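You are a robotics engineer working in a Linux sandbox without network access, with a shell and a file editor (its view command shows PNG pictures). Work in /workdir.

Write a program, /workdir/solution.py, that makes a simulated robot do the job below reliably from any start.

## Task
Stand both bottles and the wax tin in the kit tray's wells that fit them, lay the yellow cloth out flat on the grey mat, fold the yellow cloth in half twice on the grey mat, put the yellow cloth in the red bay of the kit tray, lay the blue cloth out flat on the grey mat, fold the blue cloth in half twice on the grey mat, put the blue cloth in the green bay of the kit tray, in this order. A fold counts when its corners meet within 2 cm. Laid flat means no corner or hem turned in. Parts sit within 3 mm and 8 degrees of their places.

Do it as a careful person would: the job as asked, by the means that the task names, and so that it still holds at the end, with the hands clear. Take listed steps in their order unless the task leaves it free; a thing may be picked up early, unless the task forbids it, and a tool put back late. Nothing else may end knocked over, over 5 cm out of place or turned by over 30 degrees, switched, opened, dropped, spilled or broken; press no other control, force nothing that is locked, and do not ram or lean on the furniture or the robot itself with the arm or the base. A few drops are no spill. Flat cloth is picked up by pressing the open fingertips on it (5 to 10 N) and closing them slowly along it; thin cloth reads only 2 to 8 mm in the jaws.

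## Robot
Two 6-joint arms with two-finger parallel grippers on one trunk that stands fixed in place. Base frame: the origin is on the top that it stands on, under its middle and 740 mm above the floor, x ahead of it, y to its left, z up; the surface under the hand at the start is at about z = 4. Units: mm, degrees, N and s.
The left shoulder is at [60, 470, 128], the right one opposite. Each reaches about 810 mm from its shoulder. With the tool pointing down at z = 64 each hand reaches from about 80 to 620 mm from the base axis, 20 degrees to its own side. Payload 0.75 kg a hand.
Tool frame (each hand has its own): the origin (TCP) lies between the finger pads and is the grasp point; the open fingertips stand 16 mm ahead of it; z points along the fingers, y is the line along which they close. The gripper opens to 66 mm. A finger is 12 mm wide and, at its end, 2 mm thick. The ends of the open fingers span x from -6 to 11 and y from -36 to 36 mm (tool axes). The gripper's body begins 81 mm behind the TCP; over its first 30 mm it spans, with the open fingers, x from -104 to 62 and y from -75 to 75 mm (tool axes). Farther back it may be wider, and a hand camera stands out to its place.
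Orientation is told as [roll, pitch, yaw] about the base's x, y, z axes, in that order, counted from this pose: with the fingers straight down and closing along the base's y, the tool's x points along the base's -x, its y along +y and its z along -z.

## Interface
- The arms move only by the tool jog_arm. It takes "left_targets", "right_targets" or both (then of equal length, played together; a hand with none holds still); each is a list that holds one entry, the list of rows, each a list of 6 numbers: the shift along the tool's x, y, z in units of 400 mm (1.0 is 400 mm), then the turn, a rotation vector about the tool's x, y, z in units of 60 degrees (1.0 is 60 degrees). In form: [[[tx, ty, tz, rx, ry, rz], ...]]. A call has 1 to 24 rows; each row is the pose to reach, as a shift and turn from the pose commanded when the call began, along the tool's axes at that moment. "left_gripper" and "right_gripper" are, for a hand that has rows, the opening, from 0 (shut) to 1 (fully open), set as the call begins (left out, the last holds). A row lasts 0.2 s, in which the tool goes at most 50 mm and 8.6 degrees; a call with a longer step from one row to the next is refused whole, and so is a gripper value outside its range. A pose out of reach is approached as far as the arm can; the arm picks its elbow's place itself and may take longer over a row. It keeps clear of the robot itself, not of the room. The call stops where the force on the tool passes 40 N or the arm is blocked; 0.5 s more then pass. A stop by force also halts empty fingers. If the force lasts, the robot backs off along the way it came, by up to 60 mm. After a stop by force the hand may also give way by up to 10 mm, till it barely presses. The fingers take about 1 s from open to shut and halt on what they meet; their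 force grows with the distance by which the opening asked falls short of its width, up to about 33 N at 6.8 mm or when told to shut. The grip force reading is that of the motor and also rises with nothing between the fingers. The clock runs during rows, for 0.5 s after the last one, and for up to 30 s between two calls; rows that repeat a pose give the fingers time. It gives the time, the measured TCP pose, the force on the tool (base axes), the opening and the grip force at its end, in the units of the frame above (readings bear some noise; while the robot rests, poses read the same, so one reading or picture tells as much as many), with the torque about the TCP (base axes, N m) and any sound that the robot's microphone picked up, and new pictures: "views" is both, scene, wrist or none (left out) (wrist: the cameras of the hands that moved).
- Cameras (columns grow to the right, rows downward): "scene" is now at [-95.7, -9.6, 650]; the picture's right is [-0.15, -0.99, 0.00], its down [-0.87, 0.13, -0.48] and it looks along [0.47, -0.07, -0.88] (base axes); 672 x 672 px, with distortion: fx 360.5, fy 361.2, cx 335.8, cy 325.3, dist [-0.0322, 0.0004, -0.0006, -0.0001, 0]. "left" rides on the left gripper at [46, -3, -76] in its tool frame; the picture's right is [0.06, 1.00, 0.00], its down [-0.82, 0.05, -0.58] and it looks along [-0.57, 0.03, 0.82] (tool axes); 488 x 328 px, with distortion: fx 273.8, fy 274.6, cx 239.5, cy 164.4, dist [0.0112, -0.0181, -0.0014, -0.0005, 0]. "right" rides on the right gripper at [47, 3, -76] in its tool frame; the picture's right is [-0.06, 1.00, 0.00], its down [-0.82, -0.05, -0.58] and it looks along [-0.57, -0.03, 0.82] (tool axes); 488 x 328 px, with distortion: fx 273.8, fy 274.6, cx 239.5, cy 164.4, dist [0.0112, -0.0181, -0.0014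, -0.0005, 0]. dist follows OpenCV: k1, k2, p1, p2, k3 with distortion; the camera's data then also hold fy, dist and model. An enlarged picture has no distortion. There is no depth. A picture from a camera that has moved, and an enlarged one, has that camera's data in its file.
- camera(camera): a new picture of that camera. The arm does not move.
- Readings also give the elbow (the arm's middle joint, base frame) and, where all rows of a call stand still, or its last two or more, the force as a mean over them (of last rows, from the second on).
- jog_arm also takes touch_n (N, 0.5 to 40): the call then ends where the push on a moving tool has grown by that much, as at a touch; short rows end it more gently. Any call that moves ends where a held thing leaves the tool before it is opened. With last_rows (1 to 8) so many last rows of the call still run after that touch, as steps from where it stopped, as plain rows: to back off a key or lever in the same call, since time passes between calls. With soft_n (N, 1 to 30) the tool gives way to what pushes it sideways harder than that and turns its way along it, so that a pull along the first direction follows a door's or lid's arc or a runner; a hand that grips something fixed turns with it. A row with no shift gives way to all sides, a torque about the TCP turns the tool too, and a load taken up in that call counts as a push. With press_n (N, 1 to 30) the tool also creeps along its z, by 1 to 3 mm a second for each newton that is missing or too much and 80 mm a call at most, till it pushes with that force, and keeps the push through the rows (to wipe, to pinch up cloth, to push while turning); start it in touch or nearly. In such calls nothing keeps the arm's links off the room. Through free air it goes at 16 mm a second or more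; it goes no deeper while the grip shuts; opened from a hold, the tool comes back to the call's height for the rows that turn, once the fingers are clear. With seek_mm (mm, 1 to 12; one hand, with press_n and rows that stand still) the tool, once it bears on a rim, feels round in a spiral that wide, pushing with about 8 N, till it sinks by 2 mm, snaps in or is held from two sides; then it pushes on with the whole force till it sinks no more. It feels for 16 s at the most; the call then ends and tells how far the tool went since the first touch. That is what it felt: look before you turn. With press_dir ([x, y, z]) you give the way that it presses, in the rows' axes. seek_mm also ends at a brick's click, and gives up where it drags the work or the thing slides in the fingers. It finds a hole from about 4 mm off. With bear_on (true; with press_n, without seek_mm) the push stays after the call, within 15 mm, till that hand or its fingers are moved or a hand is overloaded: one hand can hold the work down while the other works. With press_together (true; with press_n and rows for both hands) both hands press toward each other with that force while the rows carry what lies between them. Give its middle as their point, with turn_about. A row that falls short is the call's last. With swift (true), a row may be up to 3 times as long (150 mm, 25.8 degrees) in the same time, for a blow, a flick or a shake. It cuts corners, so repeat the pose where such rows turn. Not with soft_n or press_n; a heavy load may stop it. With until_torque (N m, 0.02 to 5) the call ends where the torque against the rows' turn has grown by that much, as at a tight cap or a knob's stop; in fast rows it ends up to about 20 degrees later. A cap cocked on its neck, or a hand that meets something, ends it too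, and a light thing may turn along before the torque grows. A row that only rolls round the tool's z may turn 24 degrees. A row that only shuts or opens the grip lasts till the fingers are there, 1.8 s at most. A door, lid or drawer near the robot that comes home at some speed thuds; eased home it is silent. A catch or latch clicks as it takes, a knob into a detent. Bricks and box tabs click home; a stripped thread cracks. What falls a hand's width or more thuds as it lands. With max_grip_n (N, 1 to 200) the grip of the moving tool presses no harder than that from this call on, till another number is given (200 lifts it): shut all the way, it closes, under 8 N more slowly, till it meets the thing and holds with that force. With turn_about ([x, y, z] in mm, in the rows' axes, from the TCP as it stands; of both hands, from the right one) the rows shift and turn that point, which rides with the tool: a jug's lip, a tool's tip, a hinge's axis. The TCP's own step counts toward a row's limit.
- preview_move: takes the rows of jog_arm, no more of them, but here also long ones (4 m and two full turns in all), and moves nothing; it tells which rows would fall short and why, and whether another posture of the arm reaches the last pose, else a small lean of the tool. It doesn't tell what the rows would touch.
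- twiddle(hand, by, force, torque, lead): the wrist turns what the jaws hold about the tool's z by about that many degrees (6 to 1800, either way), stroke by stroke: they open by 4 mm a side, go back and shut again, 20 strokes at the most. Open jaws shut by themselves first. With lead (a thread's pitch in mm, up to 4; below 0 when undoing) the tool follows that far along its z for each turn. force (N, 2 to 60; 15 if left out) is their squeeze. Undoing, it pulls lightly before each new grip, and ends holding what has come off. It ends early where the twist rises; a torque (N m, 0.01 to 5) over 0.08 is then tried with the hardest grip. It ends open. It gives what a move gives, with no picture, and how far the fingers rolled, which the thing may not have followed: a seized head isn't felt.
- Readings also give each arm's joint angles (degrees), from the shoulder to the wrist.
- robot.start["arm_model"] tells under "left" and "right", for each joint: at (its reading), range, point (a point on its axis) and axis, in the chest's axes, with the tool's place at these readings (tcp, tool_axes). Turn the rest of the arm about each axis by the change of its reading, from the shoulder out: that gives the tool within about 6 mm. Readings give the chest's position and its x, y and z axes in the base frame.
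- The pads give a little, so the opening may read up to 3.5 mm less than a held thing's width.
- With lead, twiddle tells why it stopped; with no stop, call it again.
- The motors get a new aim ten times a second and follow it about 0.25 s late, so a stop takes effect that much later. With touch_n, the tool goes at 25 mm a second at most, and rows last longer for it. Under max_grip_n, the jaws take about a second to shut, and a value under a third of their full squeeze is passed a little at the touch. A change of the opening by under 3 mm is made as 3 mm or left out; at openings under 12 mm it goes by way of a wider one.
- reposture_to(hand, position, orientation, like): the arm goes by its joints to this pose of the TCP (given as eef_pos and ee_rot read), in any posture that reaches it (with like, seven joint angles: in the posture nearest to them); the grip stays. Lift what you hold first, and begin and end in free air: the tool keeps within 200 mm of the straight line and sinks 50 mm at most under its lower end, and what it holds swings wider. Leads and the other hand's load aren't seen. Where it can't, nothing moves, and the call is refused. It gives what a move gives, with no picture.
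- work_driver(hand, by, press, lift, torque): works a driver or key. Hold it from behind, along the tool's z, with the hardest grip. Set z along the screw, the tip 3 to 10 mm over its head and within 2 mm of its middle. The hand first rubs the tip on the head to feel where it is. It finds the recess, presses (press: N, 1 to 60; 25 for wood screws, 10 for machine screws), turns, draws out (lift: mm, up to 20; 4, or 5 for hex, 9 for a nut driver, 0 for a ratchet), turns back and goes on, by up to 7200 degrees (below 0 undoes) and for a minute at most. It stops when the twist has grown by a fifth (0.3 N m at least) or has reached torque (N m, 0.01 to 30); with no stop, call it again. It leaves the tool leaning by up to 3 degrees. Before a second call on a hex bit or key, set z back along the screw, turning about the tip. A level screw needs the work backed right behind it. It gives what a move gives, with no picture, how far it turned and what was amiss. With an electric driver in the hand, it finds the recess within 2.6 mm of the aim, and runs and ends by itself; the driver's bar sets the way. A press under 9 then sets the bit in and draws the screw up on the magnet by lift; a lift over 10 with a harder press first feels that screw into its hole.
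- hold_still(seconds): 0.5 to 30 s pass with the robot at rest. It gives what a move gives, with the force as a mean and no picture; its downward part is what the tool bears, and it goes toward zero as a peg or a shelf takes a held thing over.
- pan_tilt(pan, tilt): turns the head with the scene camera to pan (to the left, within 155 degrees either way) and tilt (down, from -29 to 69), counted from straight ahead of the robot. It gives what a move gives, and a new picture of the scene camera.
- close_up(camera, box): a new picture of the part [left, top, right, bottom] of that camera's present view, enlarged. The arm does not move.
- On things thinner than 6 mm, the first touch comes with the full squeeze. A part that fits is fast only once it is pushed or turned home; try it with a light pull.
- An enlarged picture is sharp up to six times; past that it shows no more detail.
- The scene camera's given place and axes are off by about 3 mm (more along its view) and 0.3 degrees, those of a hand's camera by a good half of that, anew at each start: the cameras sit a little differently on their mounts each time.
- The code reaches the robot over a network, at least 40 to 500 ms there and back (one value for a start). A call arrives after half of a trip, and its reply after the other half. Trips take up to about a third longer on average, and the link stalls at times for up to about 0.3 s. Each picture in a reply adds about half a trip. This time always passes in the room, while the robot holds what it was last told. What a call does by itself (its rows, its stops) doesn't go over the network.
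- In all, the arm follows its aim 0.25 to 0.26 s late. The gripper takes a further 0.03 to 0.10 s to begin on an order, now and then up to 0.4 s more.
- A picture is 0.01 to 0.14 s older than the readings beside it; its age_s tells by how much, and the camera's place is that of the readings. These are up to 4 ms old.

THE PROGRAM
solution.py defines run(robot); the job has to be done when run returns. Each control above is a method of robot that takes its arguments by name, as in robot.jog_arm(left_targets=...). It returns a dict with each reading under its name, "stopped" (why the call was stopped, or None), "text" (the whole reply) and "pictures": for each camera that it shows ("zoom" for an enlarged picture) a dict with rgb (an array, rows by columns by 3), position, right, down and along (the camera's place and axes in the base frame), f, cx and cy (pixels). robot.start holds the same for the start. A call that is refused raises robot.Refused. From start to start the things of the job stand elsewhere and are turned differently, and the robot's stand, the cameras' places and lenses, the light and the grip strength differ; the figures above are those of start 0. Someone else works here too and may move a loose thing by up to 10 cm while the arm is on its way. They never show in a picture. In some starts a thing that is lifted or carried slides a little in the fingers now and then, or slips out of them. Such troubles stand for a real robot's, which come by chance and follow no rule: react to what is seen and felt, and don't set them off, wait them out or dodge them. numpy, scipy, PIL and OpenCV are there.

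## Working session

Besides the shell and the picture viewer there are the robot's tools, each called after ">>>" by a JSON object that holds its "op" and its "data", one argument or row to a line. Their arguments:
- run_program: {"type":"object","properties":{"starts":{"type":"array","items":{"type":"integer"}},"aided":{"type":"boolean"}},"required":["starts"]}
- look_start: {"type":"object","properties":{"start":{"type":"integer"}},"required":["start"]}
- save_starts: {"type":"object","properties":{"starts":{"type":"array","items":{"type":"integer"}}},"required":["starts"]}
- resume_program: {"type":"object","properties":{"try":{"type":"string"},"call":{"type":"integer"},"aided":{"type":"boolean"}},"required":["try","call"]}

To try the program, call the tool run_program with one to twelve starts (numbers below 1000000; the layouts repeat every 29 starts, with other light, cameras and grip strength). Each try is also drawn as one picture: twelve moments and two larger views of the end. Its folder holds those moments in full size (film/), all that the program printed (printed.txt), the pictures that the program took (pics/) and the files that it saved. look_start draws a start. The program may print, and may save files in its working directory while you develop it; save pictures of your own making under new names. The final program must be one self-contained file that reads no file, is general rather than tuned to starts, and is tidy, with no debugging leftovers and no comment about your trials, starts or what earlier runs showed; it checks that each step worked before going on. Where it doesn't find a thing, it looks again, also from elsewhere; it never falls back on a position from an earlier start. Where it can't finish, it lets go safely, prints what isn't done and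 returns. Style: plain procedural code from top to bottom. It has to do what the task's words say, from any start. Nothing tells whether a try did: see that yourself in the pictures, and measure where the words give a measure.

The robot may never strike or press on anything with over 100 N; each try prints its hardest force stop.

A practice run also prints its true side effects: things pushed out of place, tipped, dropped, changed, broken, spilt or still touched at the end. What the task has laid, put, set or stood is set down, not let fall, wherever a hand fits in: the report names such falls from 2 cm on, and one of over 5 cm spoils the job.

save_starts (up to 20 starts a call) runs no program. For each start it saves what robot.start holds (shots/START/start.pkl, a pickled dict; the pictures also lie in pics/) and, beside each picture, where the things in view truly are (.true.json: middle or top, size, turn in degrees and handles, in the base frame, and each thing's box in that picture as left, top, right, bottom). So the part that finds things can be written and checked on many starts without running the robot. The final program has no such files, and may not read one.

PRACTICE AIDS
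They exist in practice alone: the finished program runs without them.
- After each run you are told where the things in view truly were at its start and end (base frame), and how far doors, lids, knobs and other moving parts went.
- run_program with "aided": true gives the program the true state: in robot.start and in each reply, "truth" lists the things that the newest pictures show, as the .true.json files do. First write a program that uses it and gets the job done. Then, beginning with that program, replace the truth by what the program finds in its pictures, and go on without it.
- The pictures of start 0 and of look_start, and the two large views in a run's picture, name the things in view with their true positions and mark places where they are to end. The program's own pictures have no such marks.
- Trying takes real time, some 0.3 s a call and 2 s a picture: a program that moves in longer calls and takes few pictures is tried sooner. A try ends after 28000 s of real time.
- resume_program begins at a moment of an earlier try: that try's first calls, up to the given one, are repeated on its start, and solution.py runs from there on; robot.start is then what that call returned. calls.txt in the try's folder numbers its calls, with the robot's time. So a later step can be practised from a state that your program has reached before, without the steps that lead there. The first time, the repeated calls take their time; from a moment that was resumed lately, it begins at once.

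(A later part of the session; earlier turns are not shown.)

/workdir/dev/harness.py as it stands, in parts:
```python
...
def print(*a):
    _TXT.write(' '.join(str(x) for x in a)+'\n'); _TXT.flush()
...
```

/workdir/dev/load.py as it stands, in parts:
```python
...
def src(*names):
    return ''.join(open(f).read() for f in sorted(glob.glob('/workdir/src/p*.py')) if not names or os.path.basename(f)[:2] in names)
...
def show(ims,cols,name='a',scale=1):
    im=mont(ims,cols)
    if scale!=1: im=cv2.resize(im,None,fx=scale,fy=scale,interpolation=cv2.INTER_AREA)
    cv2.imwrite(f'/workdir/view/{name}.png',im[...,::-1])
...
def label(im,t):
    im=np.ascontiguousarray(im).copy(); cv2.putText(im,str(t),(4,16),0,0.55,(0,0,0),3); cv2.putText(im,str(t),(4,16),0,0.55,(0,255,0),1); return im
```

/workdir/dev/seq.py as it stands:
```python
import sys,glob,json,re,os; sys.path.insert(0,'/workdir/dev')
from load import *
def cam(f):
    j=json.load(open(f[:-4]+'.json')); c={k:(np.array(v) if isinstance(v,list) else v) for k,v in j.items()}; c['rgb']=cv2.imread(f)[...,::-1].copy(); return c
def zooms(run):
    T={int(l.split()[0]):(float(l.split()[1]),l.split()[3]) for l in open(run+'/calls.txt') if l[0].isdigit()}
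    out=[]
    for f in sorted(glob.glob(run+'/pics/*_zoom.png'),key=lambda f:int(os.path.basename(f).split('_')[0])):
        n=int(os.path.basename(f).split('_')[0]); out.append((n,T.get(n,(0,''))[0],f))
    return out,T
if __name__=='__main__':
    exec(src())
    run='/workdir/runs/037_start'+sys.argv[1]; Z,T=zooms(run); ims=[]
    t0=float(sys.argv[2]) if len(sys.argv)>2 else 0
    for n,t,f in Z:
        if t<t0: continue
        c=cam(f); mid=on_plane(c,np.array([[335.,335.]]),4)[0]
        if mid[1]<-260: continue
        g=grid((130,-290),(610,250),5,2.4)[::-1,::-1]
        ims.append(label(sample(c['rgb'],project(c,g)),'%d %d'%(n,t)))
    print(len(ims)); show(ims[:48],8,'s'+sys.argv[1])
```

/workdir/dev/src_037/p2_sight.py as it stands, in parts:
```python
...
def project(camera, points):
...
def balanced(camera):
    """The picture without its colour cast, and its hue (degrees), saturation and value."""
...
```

View /workdir/view/s201.png

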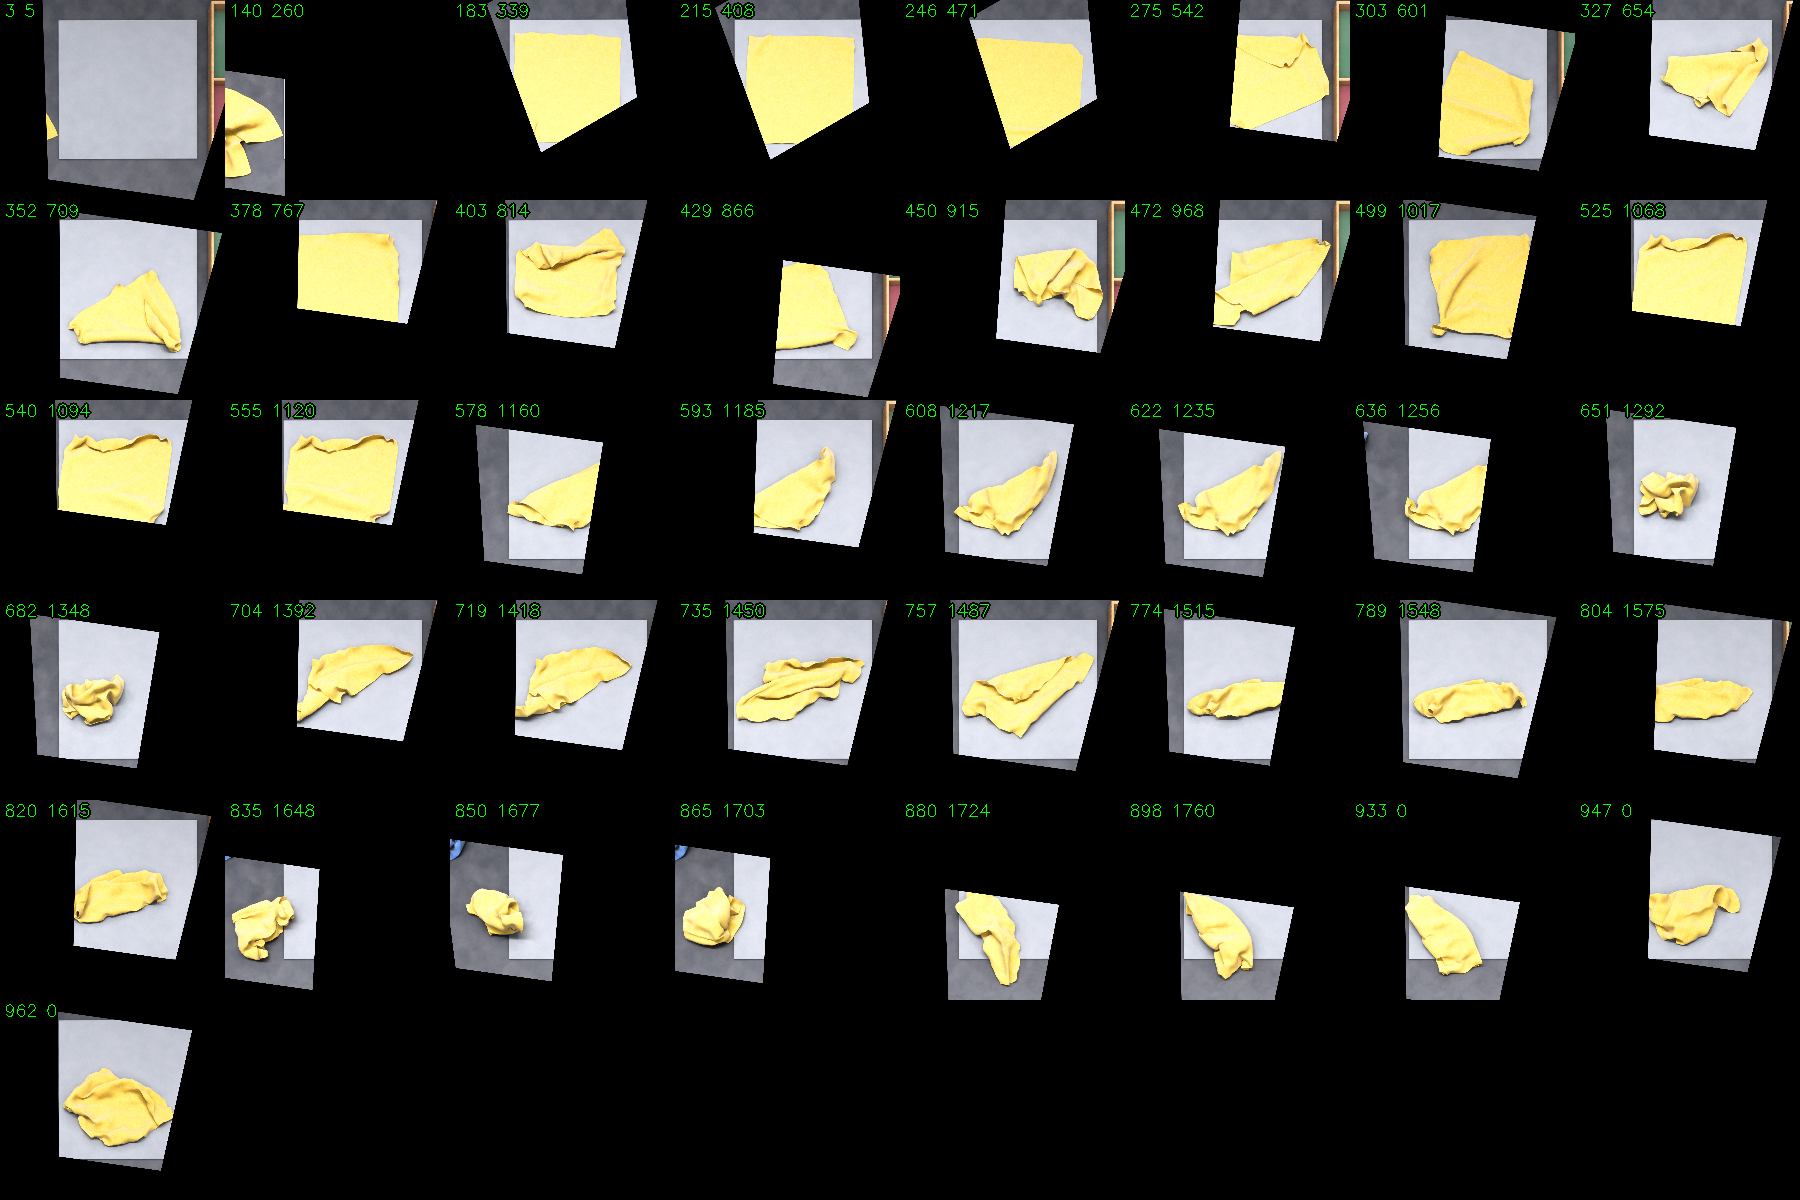

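View /workdir/view/s204.png

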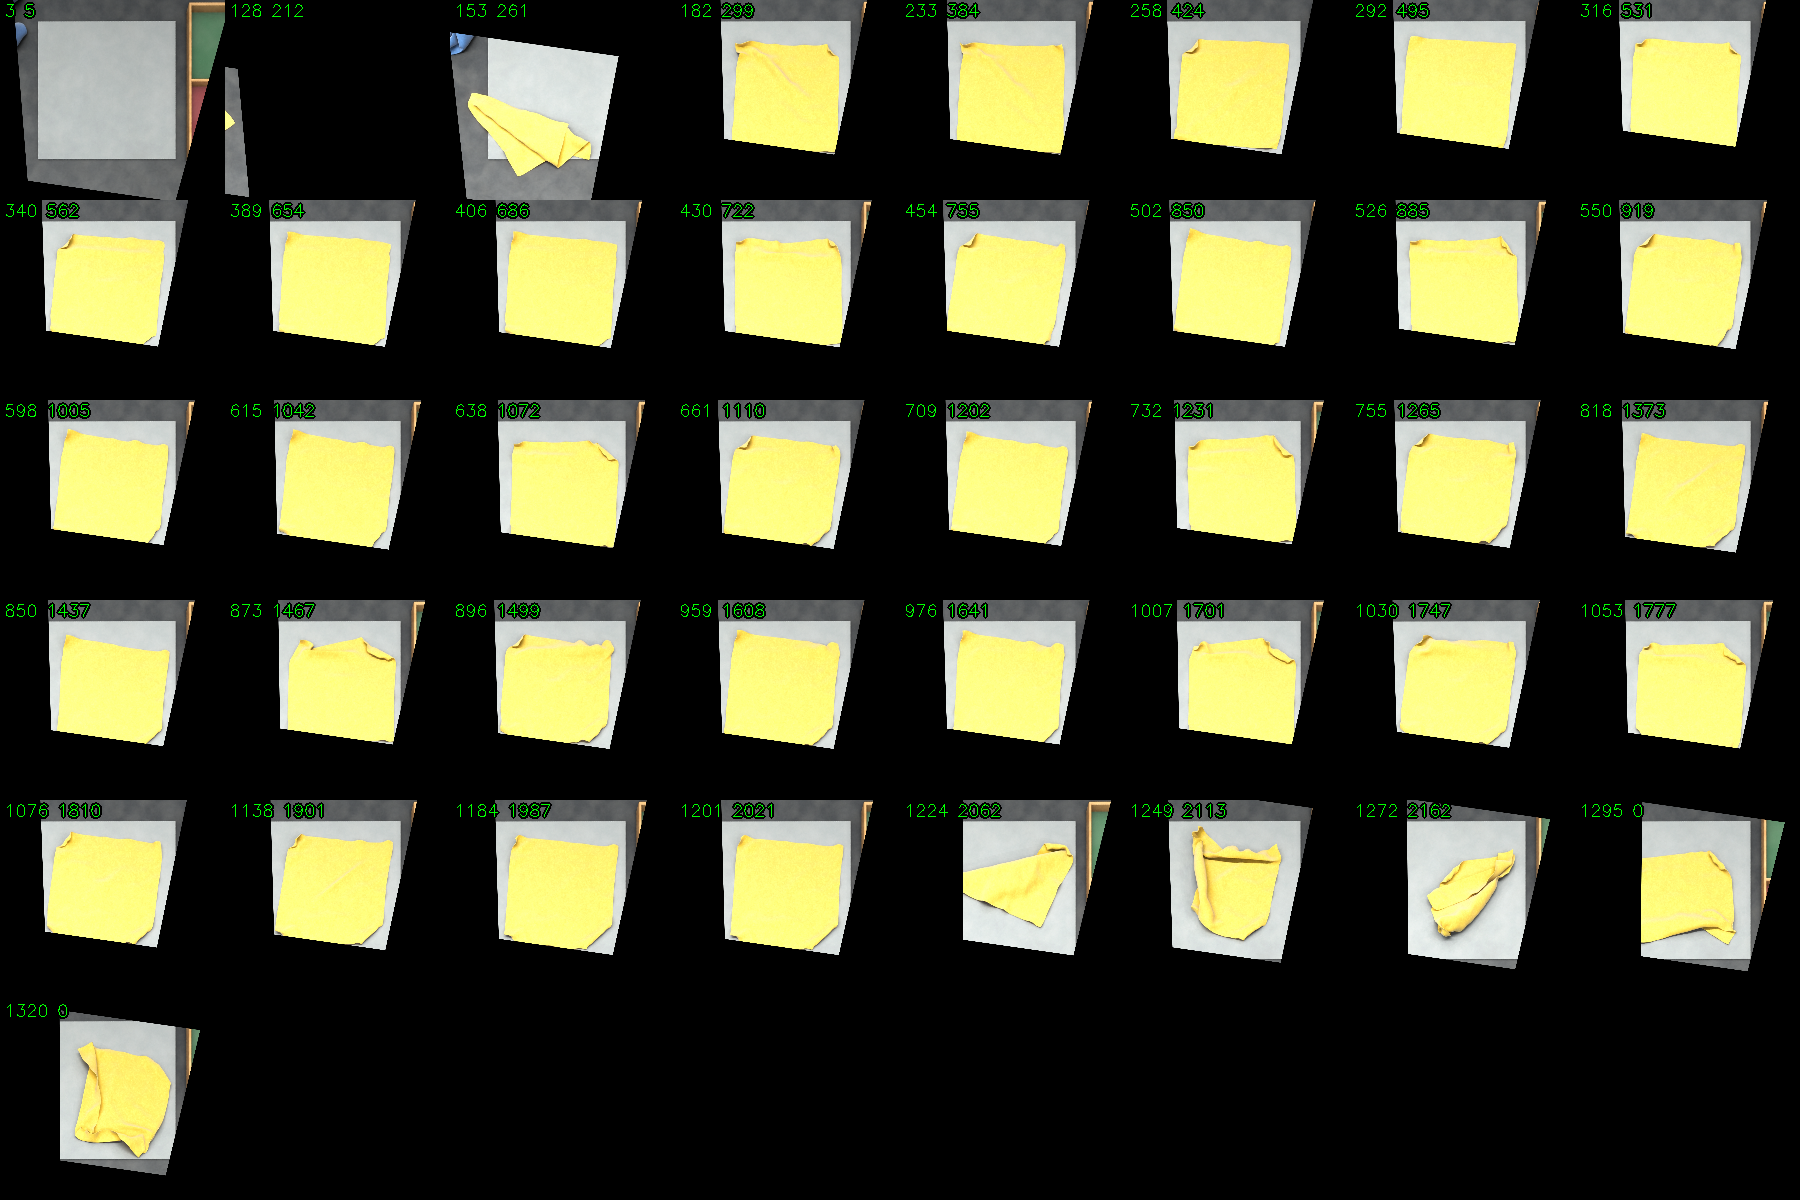

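View /workdir/view/s209.png

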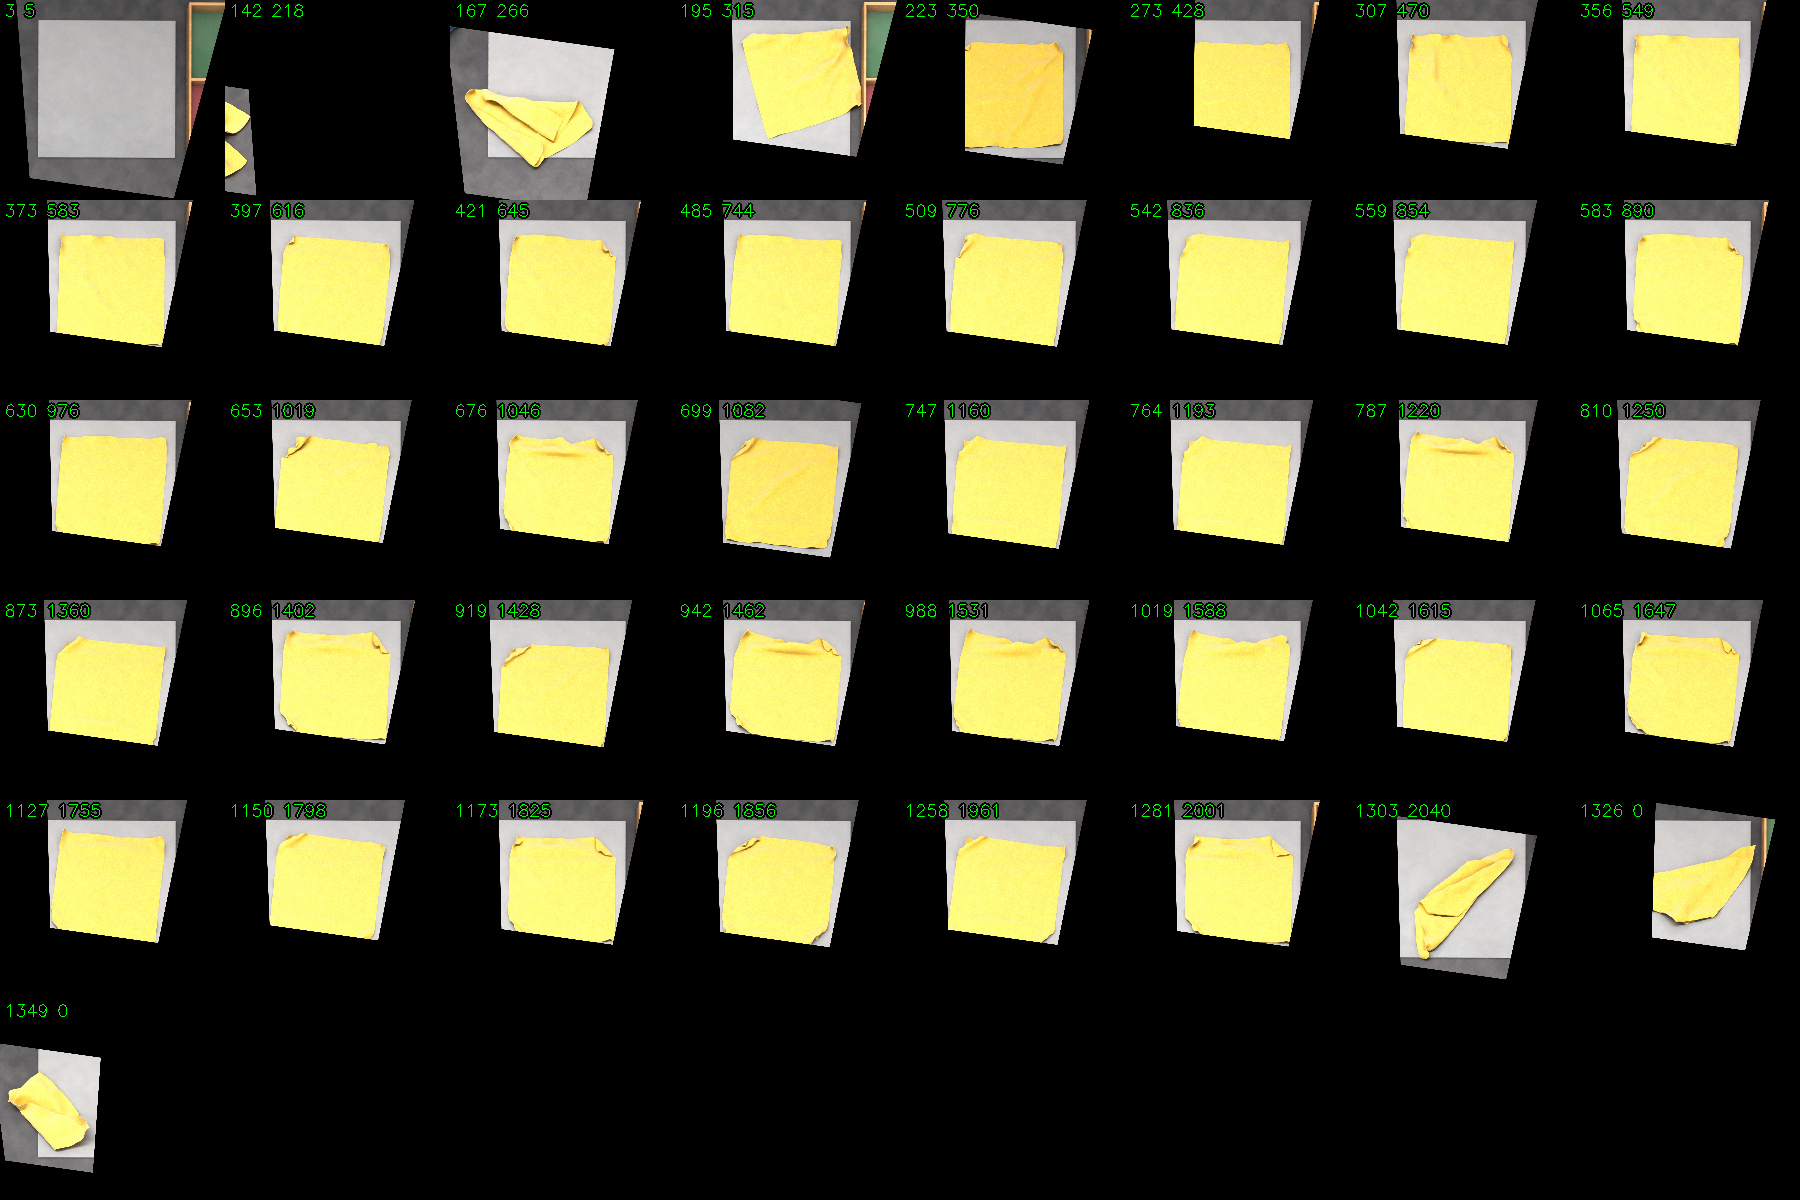

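```bash
cd /workdir; cat > /tmp/m.py <<'E'
import sys; sys.path.insert(0,'/workdir/dev')
from seq import *
exec(src())
ims=[]
for s,n in ((204,292),(209,485),(201,183),(201,378)):
    run=f'/workdir/runs/037_start{s}/pics/'
    sc=[f for f in sorted(glob.glob(run+'*_scene.png'),key=lambda f:int(os.path.basename(f).split('_')[0])) if int(os.path.basename(f).split('_')[0])<n]
    for f in (sc[-1],run+'%03d_zoom.png'%n):
        c=cam(f); im,h,sa,v=balanced(c); m=(h>34)&(h<85)&(sa>0.24)&(v>0.15)
        o=c['rgb'].copy(); cs=cv2.findContours(m.astype(np.uint8),cv2.RETR_LIST,cv2.CHAIN_APPROX_NONE)[0]; cv2.drawContours(o,cs,-1,(255,0,255),1)
        ims.append(label(cv2.resize(o,(448,448),interpolation=cv2.INTER_AREA),os.path.basename(f)+str(c['rgb'].shape)))
        px=project(c,np.array([300.,-20,5])).astype(int).clip(0,671); print(s,f[-14:],c['rgb'][px[1],px[0]],h[px[1],px[0]],sa[px[1],px[0]])
show(ims,4,'a')
E
python3 /tmp/m.py
```

```text
204 /291_scene.png [255 255 179] 69.128456 0.17669833
204 s/292_zoom.png [255 255 140] 56.845615 0.44437927
209 /484_scene.png [255 255 188] 69.6629 0.20279069
209 s/485_zoom.png [254 254 125] 62.185806 0.4927217
201 /182_scene.png [252 250 193] 66.34482 0.18973002
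201 s/183_zoom.png [253 249 144] 56.22008 0.45735627
201 /377_scene.png [255 255 219] 81.03172 0.09036861
201 s/378_zoom.png [253 249 146] 56.54381 0.44990718
```

View /workdir/view/a.png

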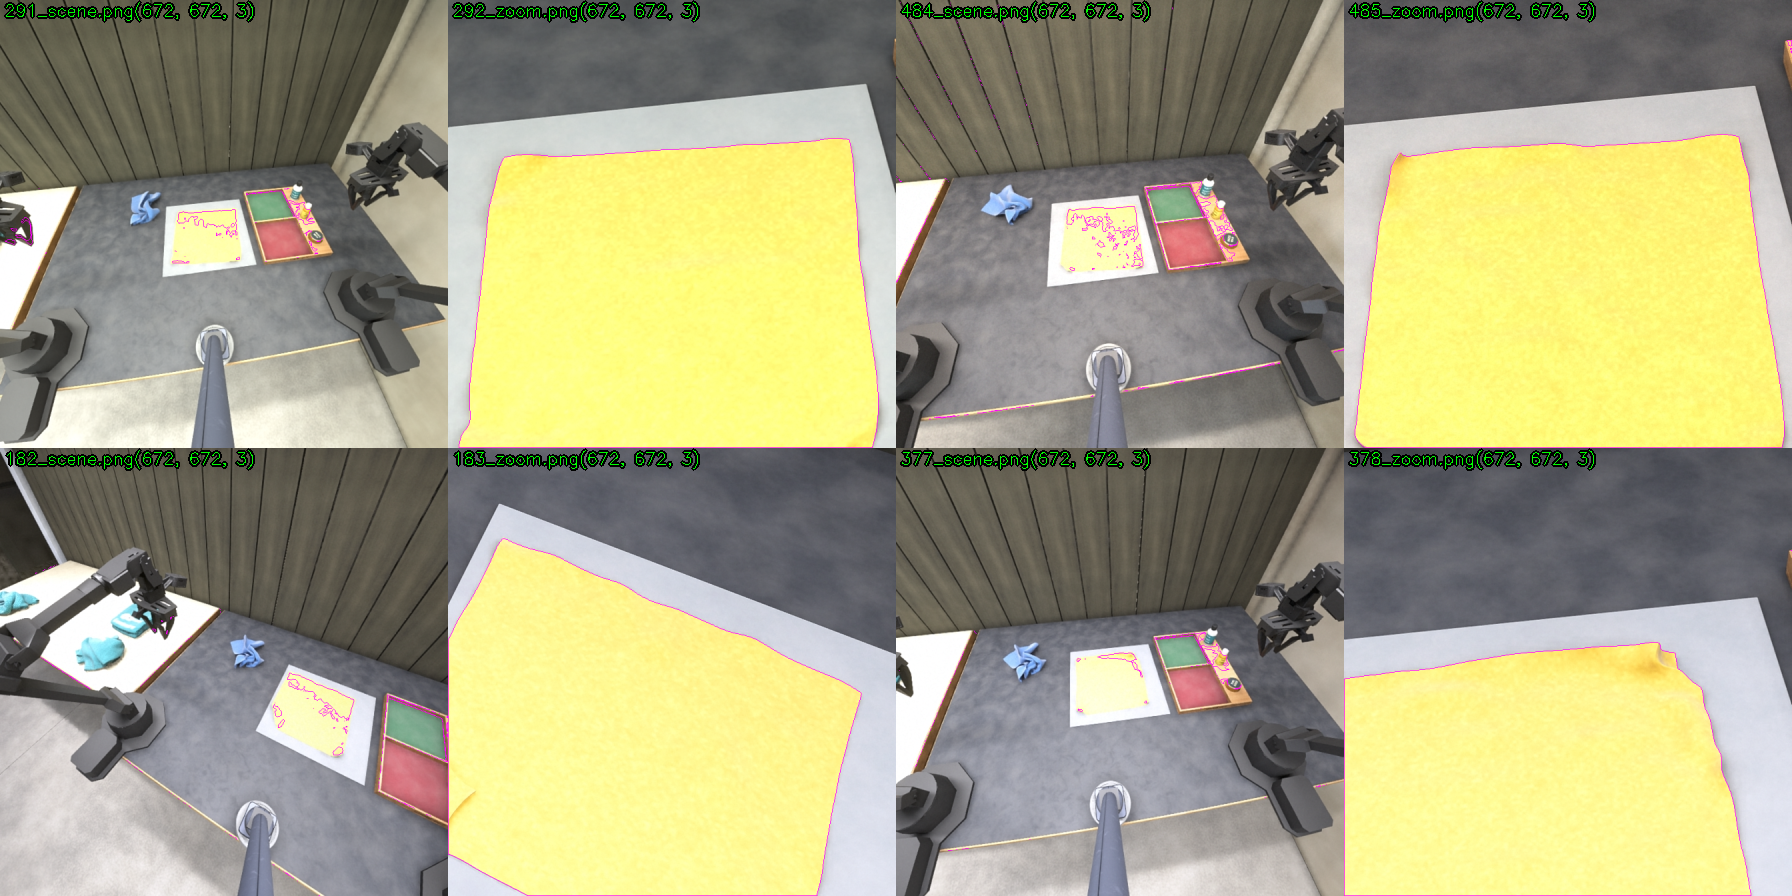

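```bash
cd /workdir; sed -i 's/show(ims\[:48\],8,/show(ims[:63],9,/; s/5,2.4)/5,2.6)/' dev/seq.py; for s in 206 207; do python3 dev/seq.py $s & done; wait;  python3 dev/seq.py 205 1500 &
cat > /tmp/m2.py <<'E'
import sys; sys.path.insert(0,'/workdir/dev')
from seq import *
run='/workdir/runs/037_start207/pics/'
fs=[f for f in sorted(glob.glob(run+'*.png'),key=lambda f:int(os.path.basename(f).split('_')[0])) if 85<int(os.path.basename(f).split('_')[0])<300 and ('right' in f or 'zoom' in f)]
print(len(fs)); show([label(cv2.resize(cv2.imread(f)[...,::-1],(244,164),interpolation=cv2.INTER_AREA),os.path.basename(f)[:5]) for f in fs[:42]],7,'a')
E
python3 /tmp/m2.py; wait
```

```text
45
61
92
56
```

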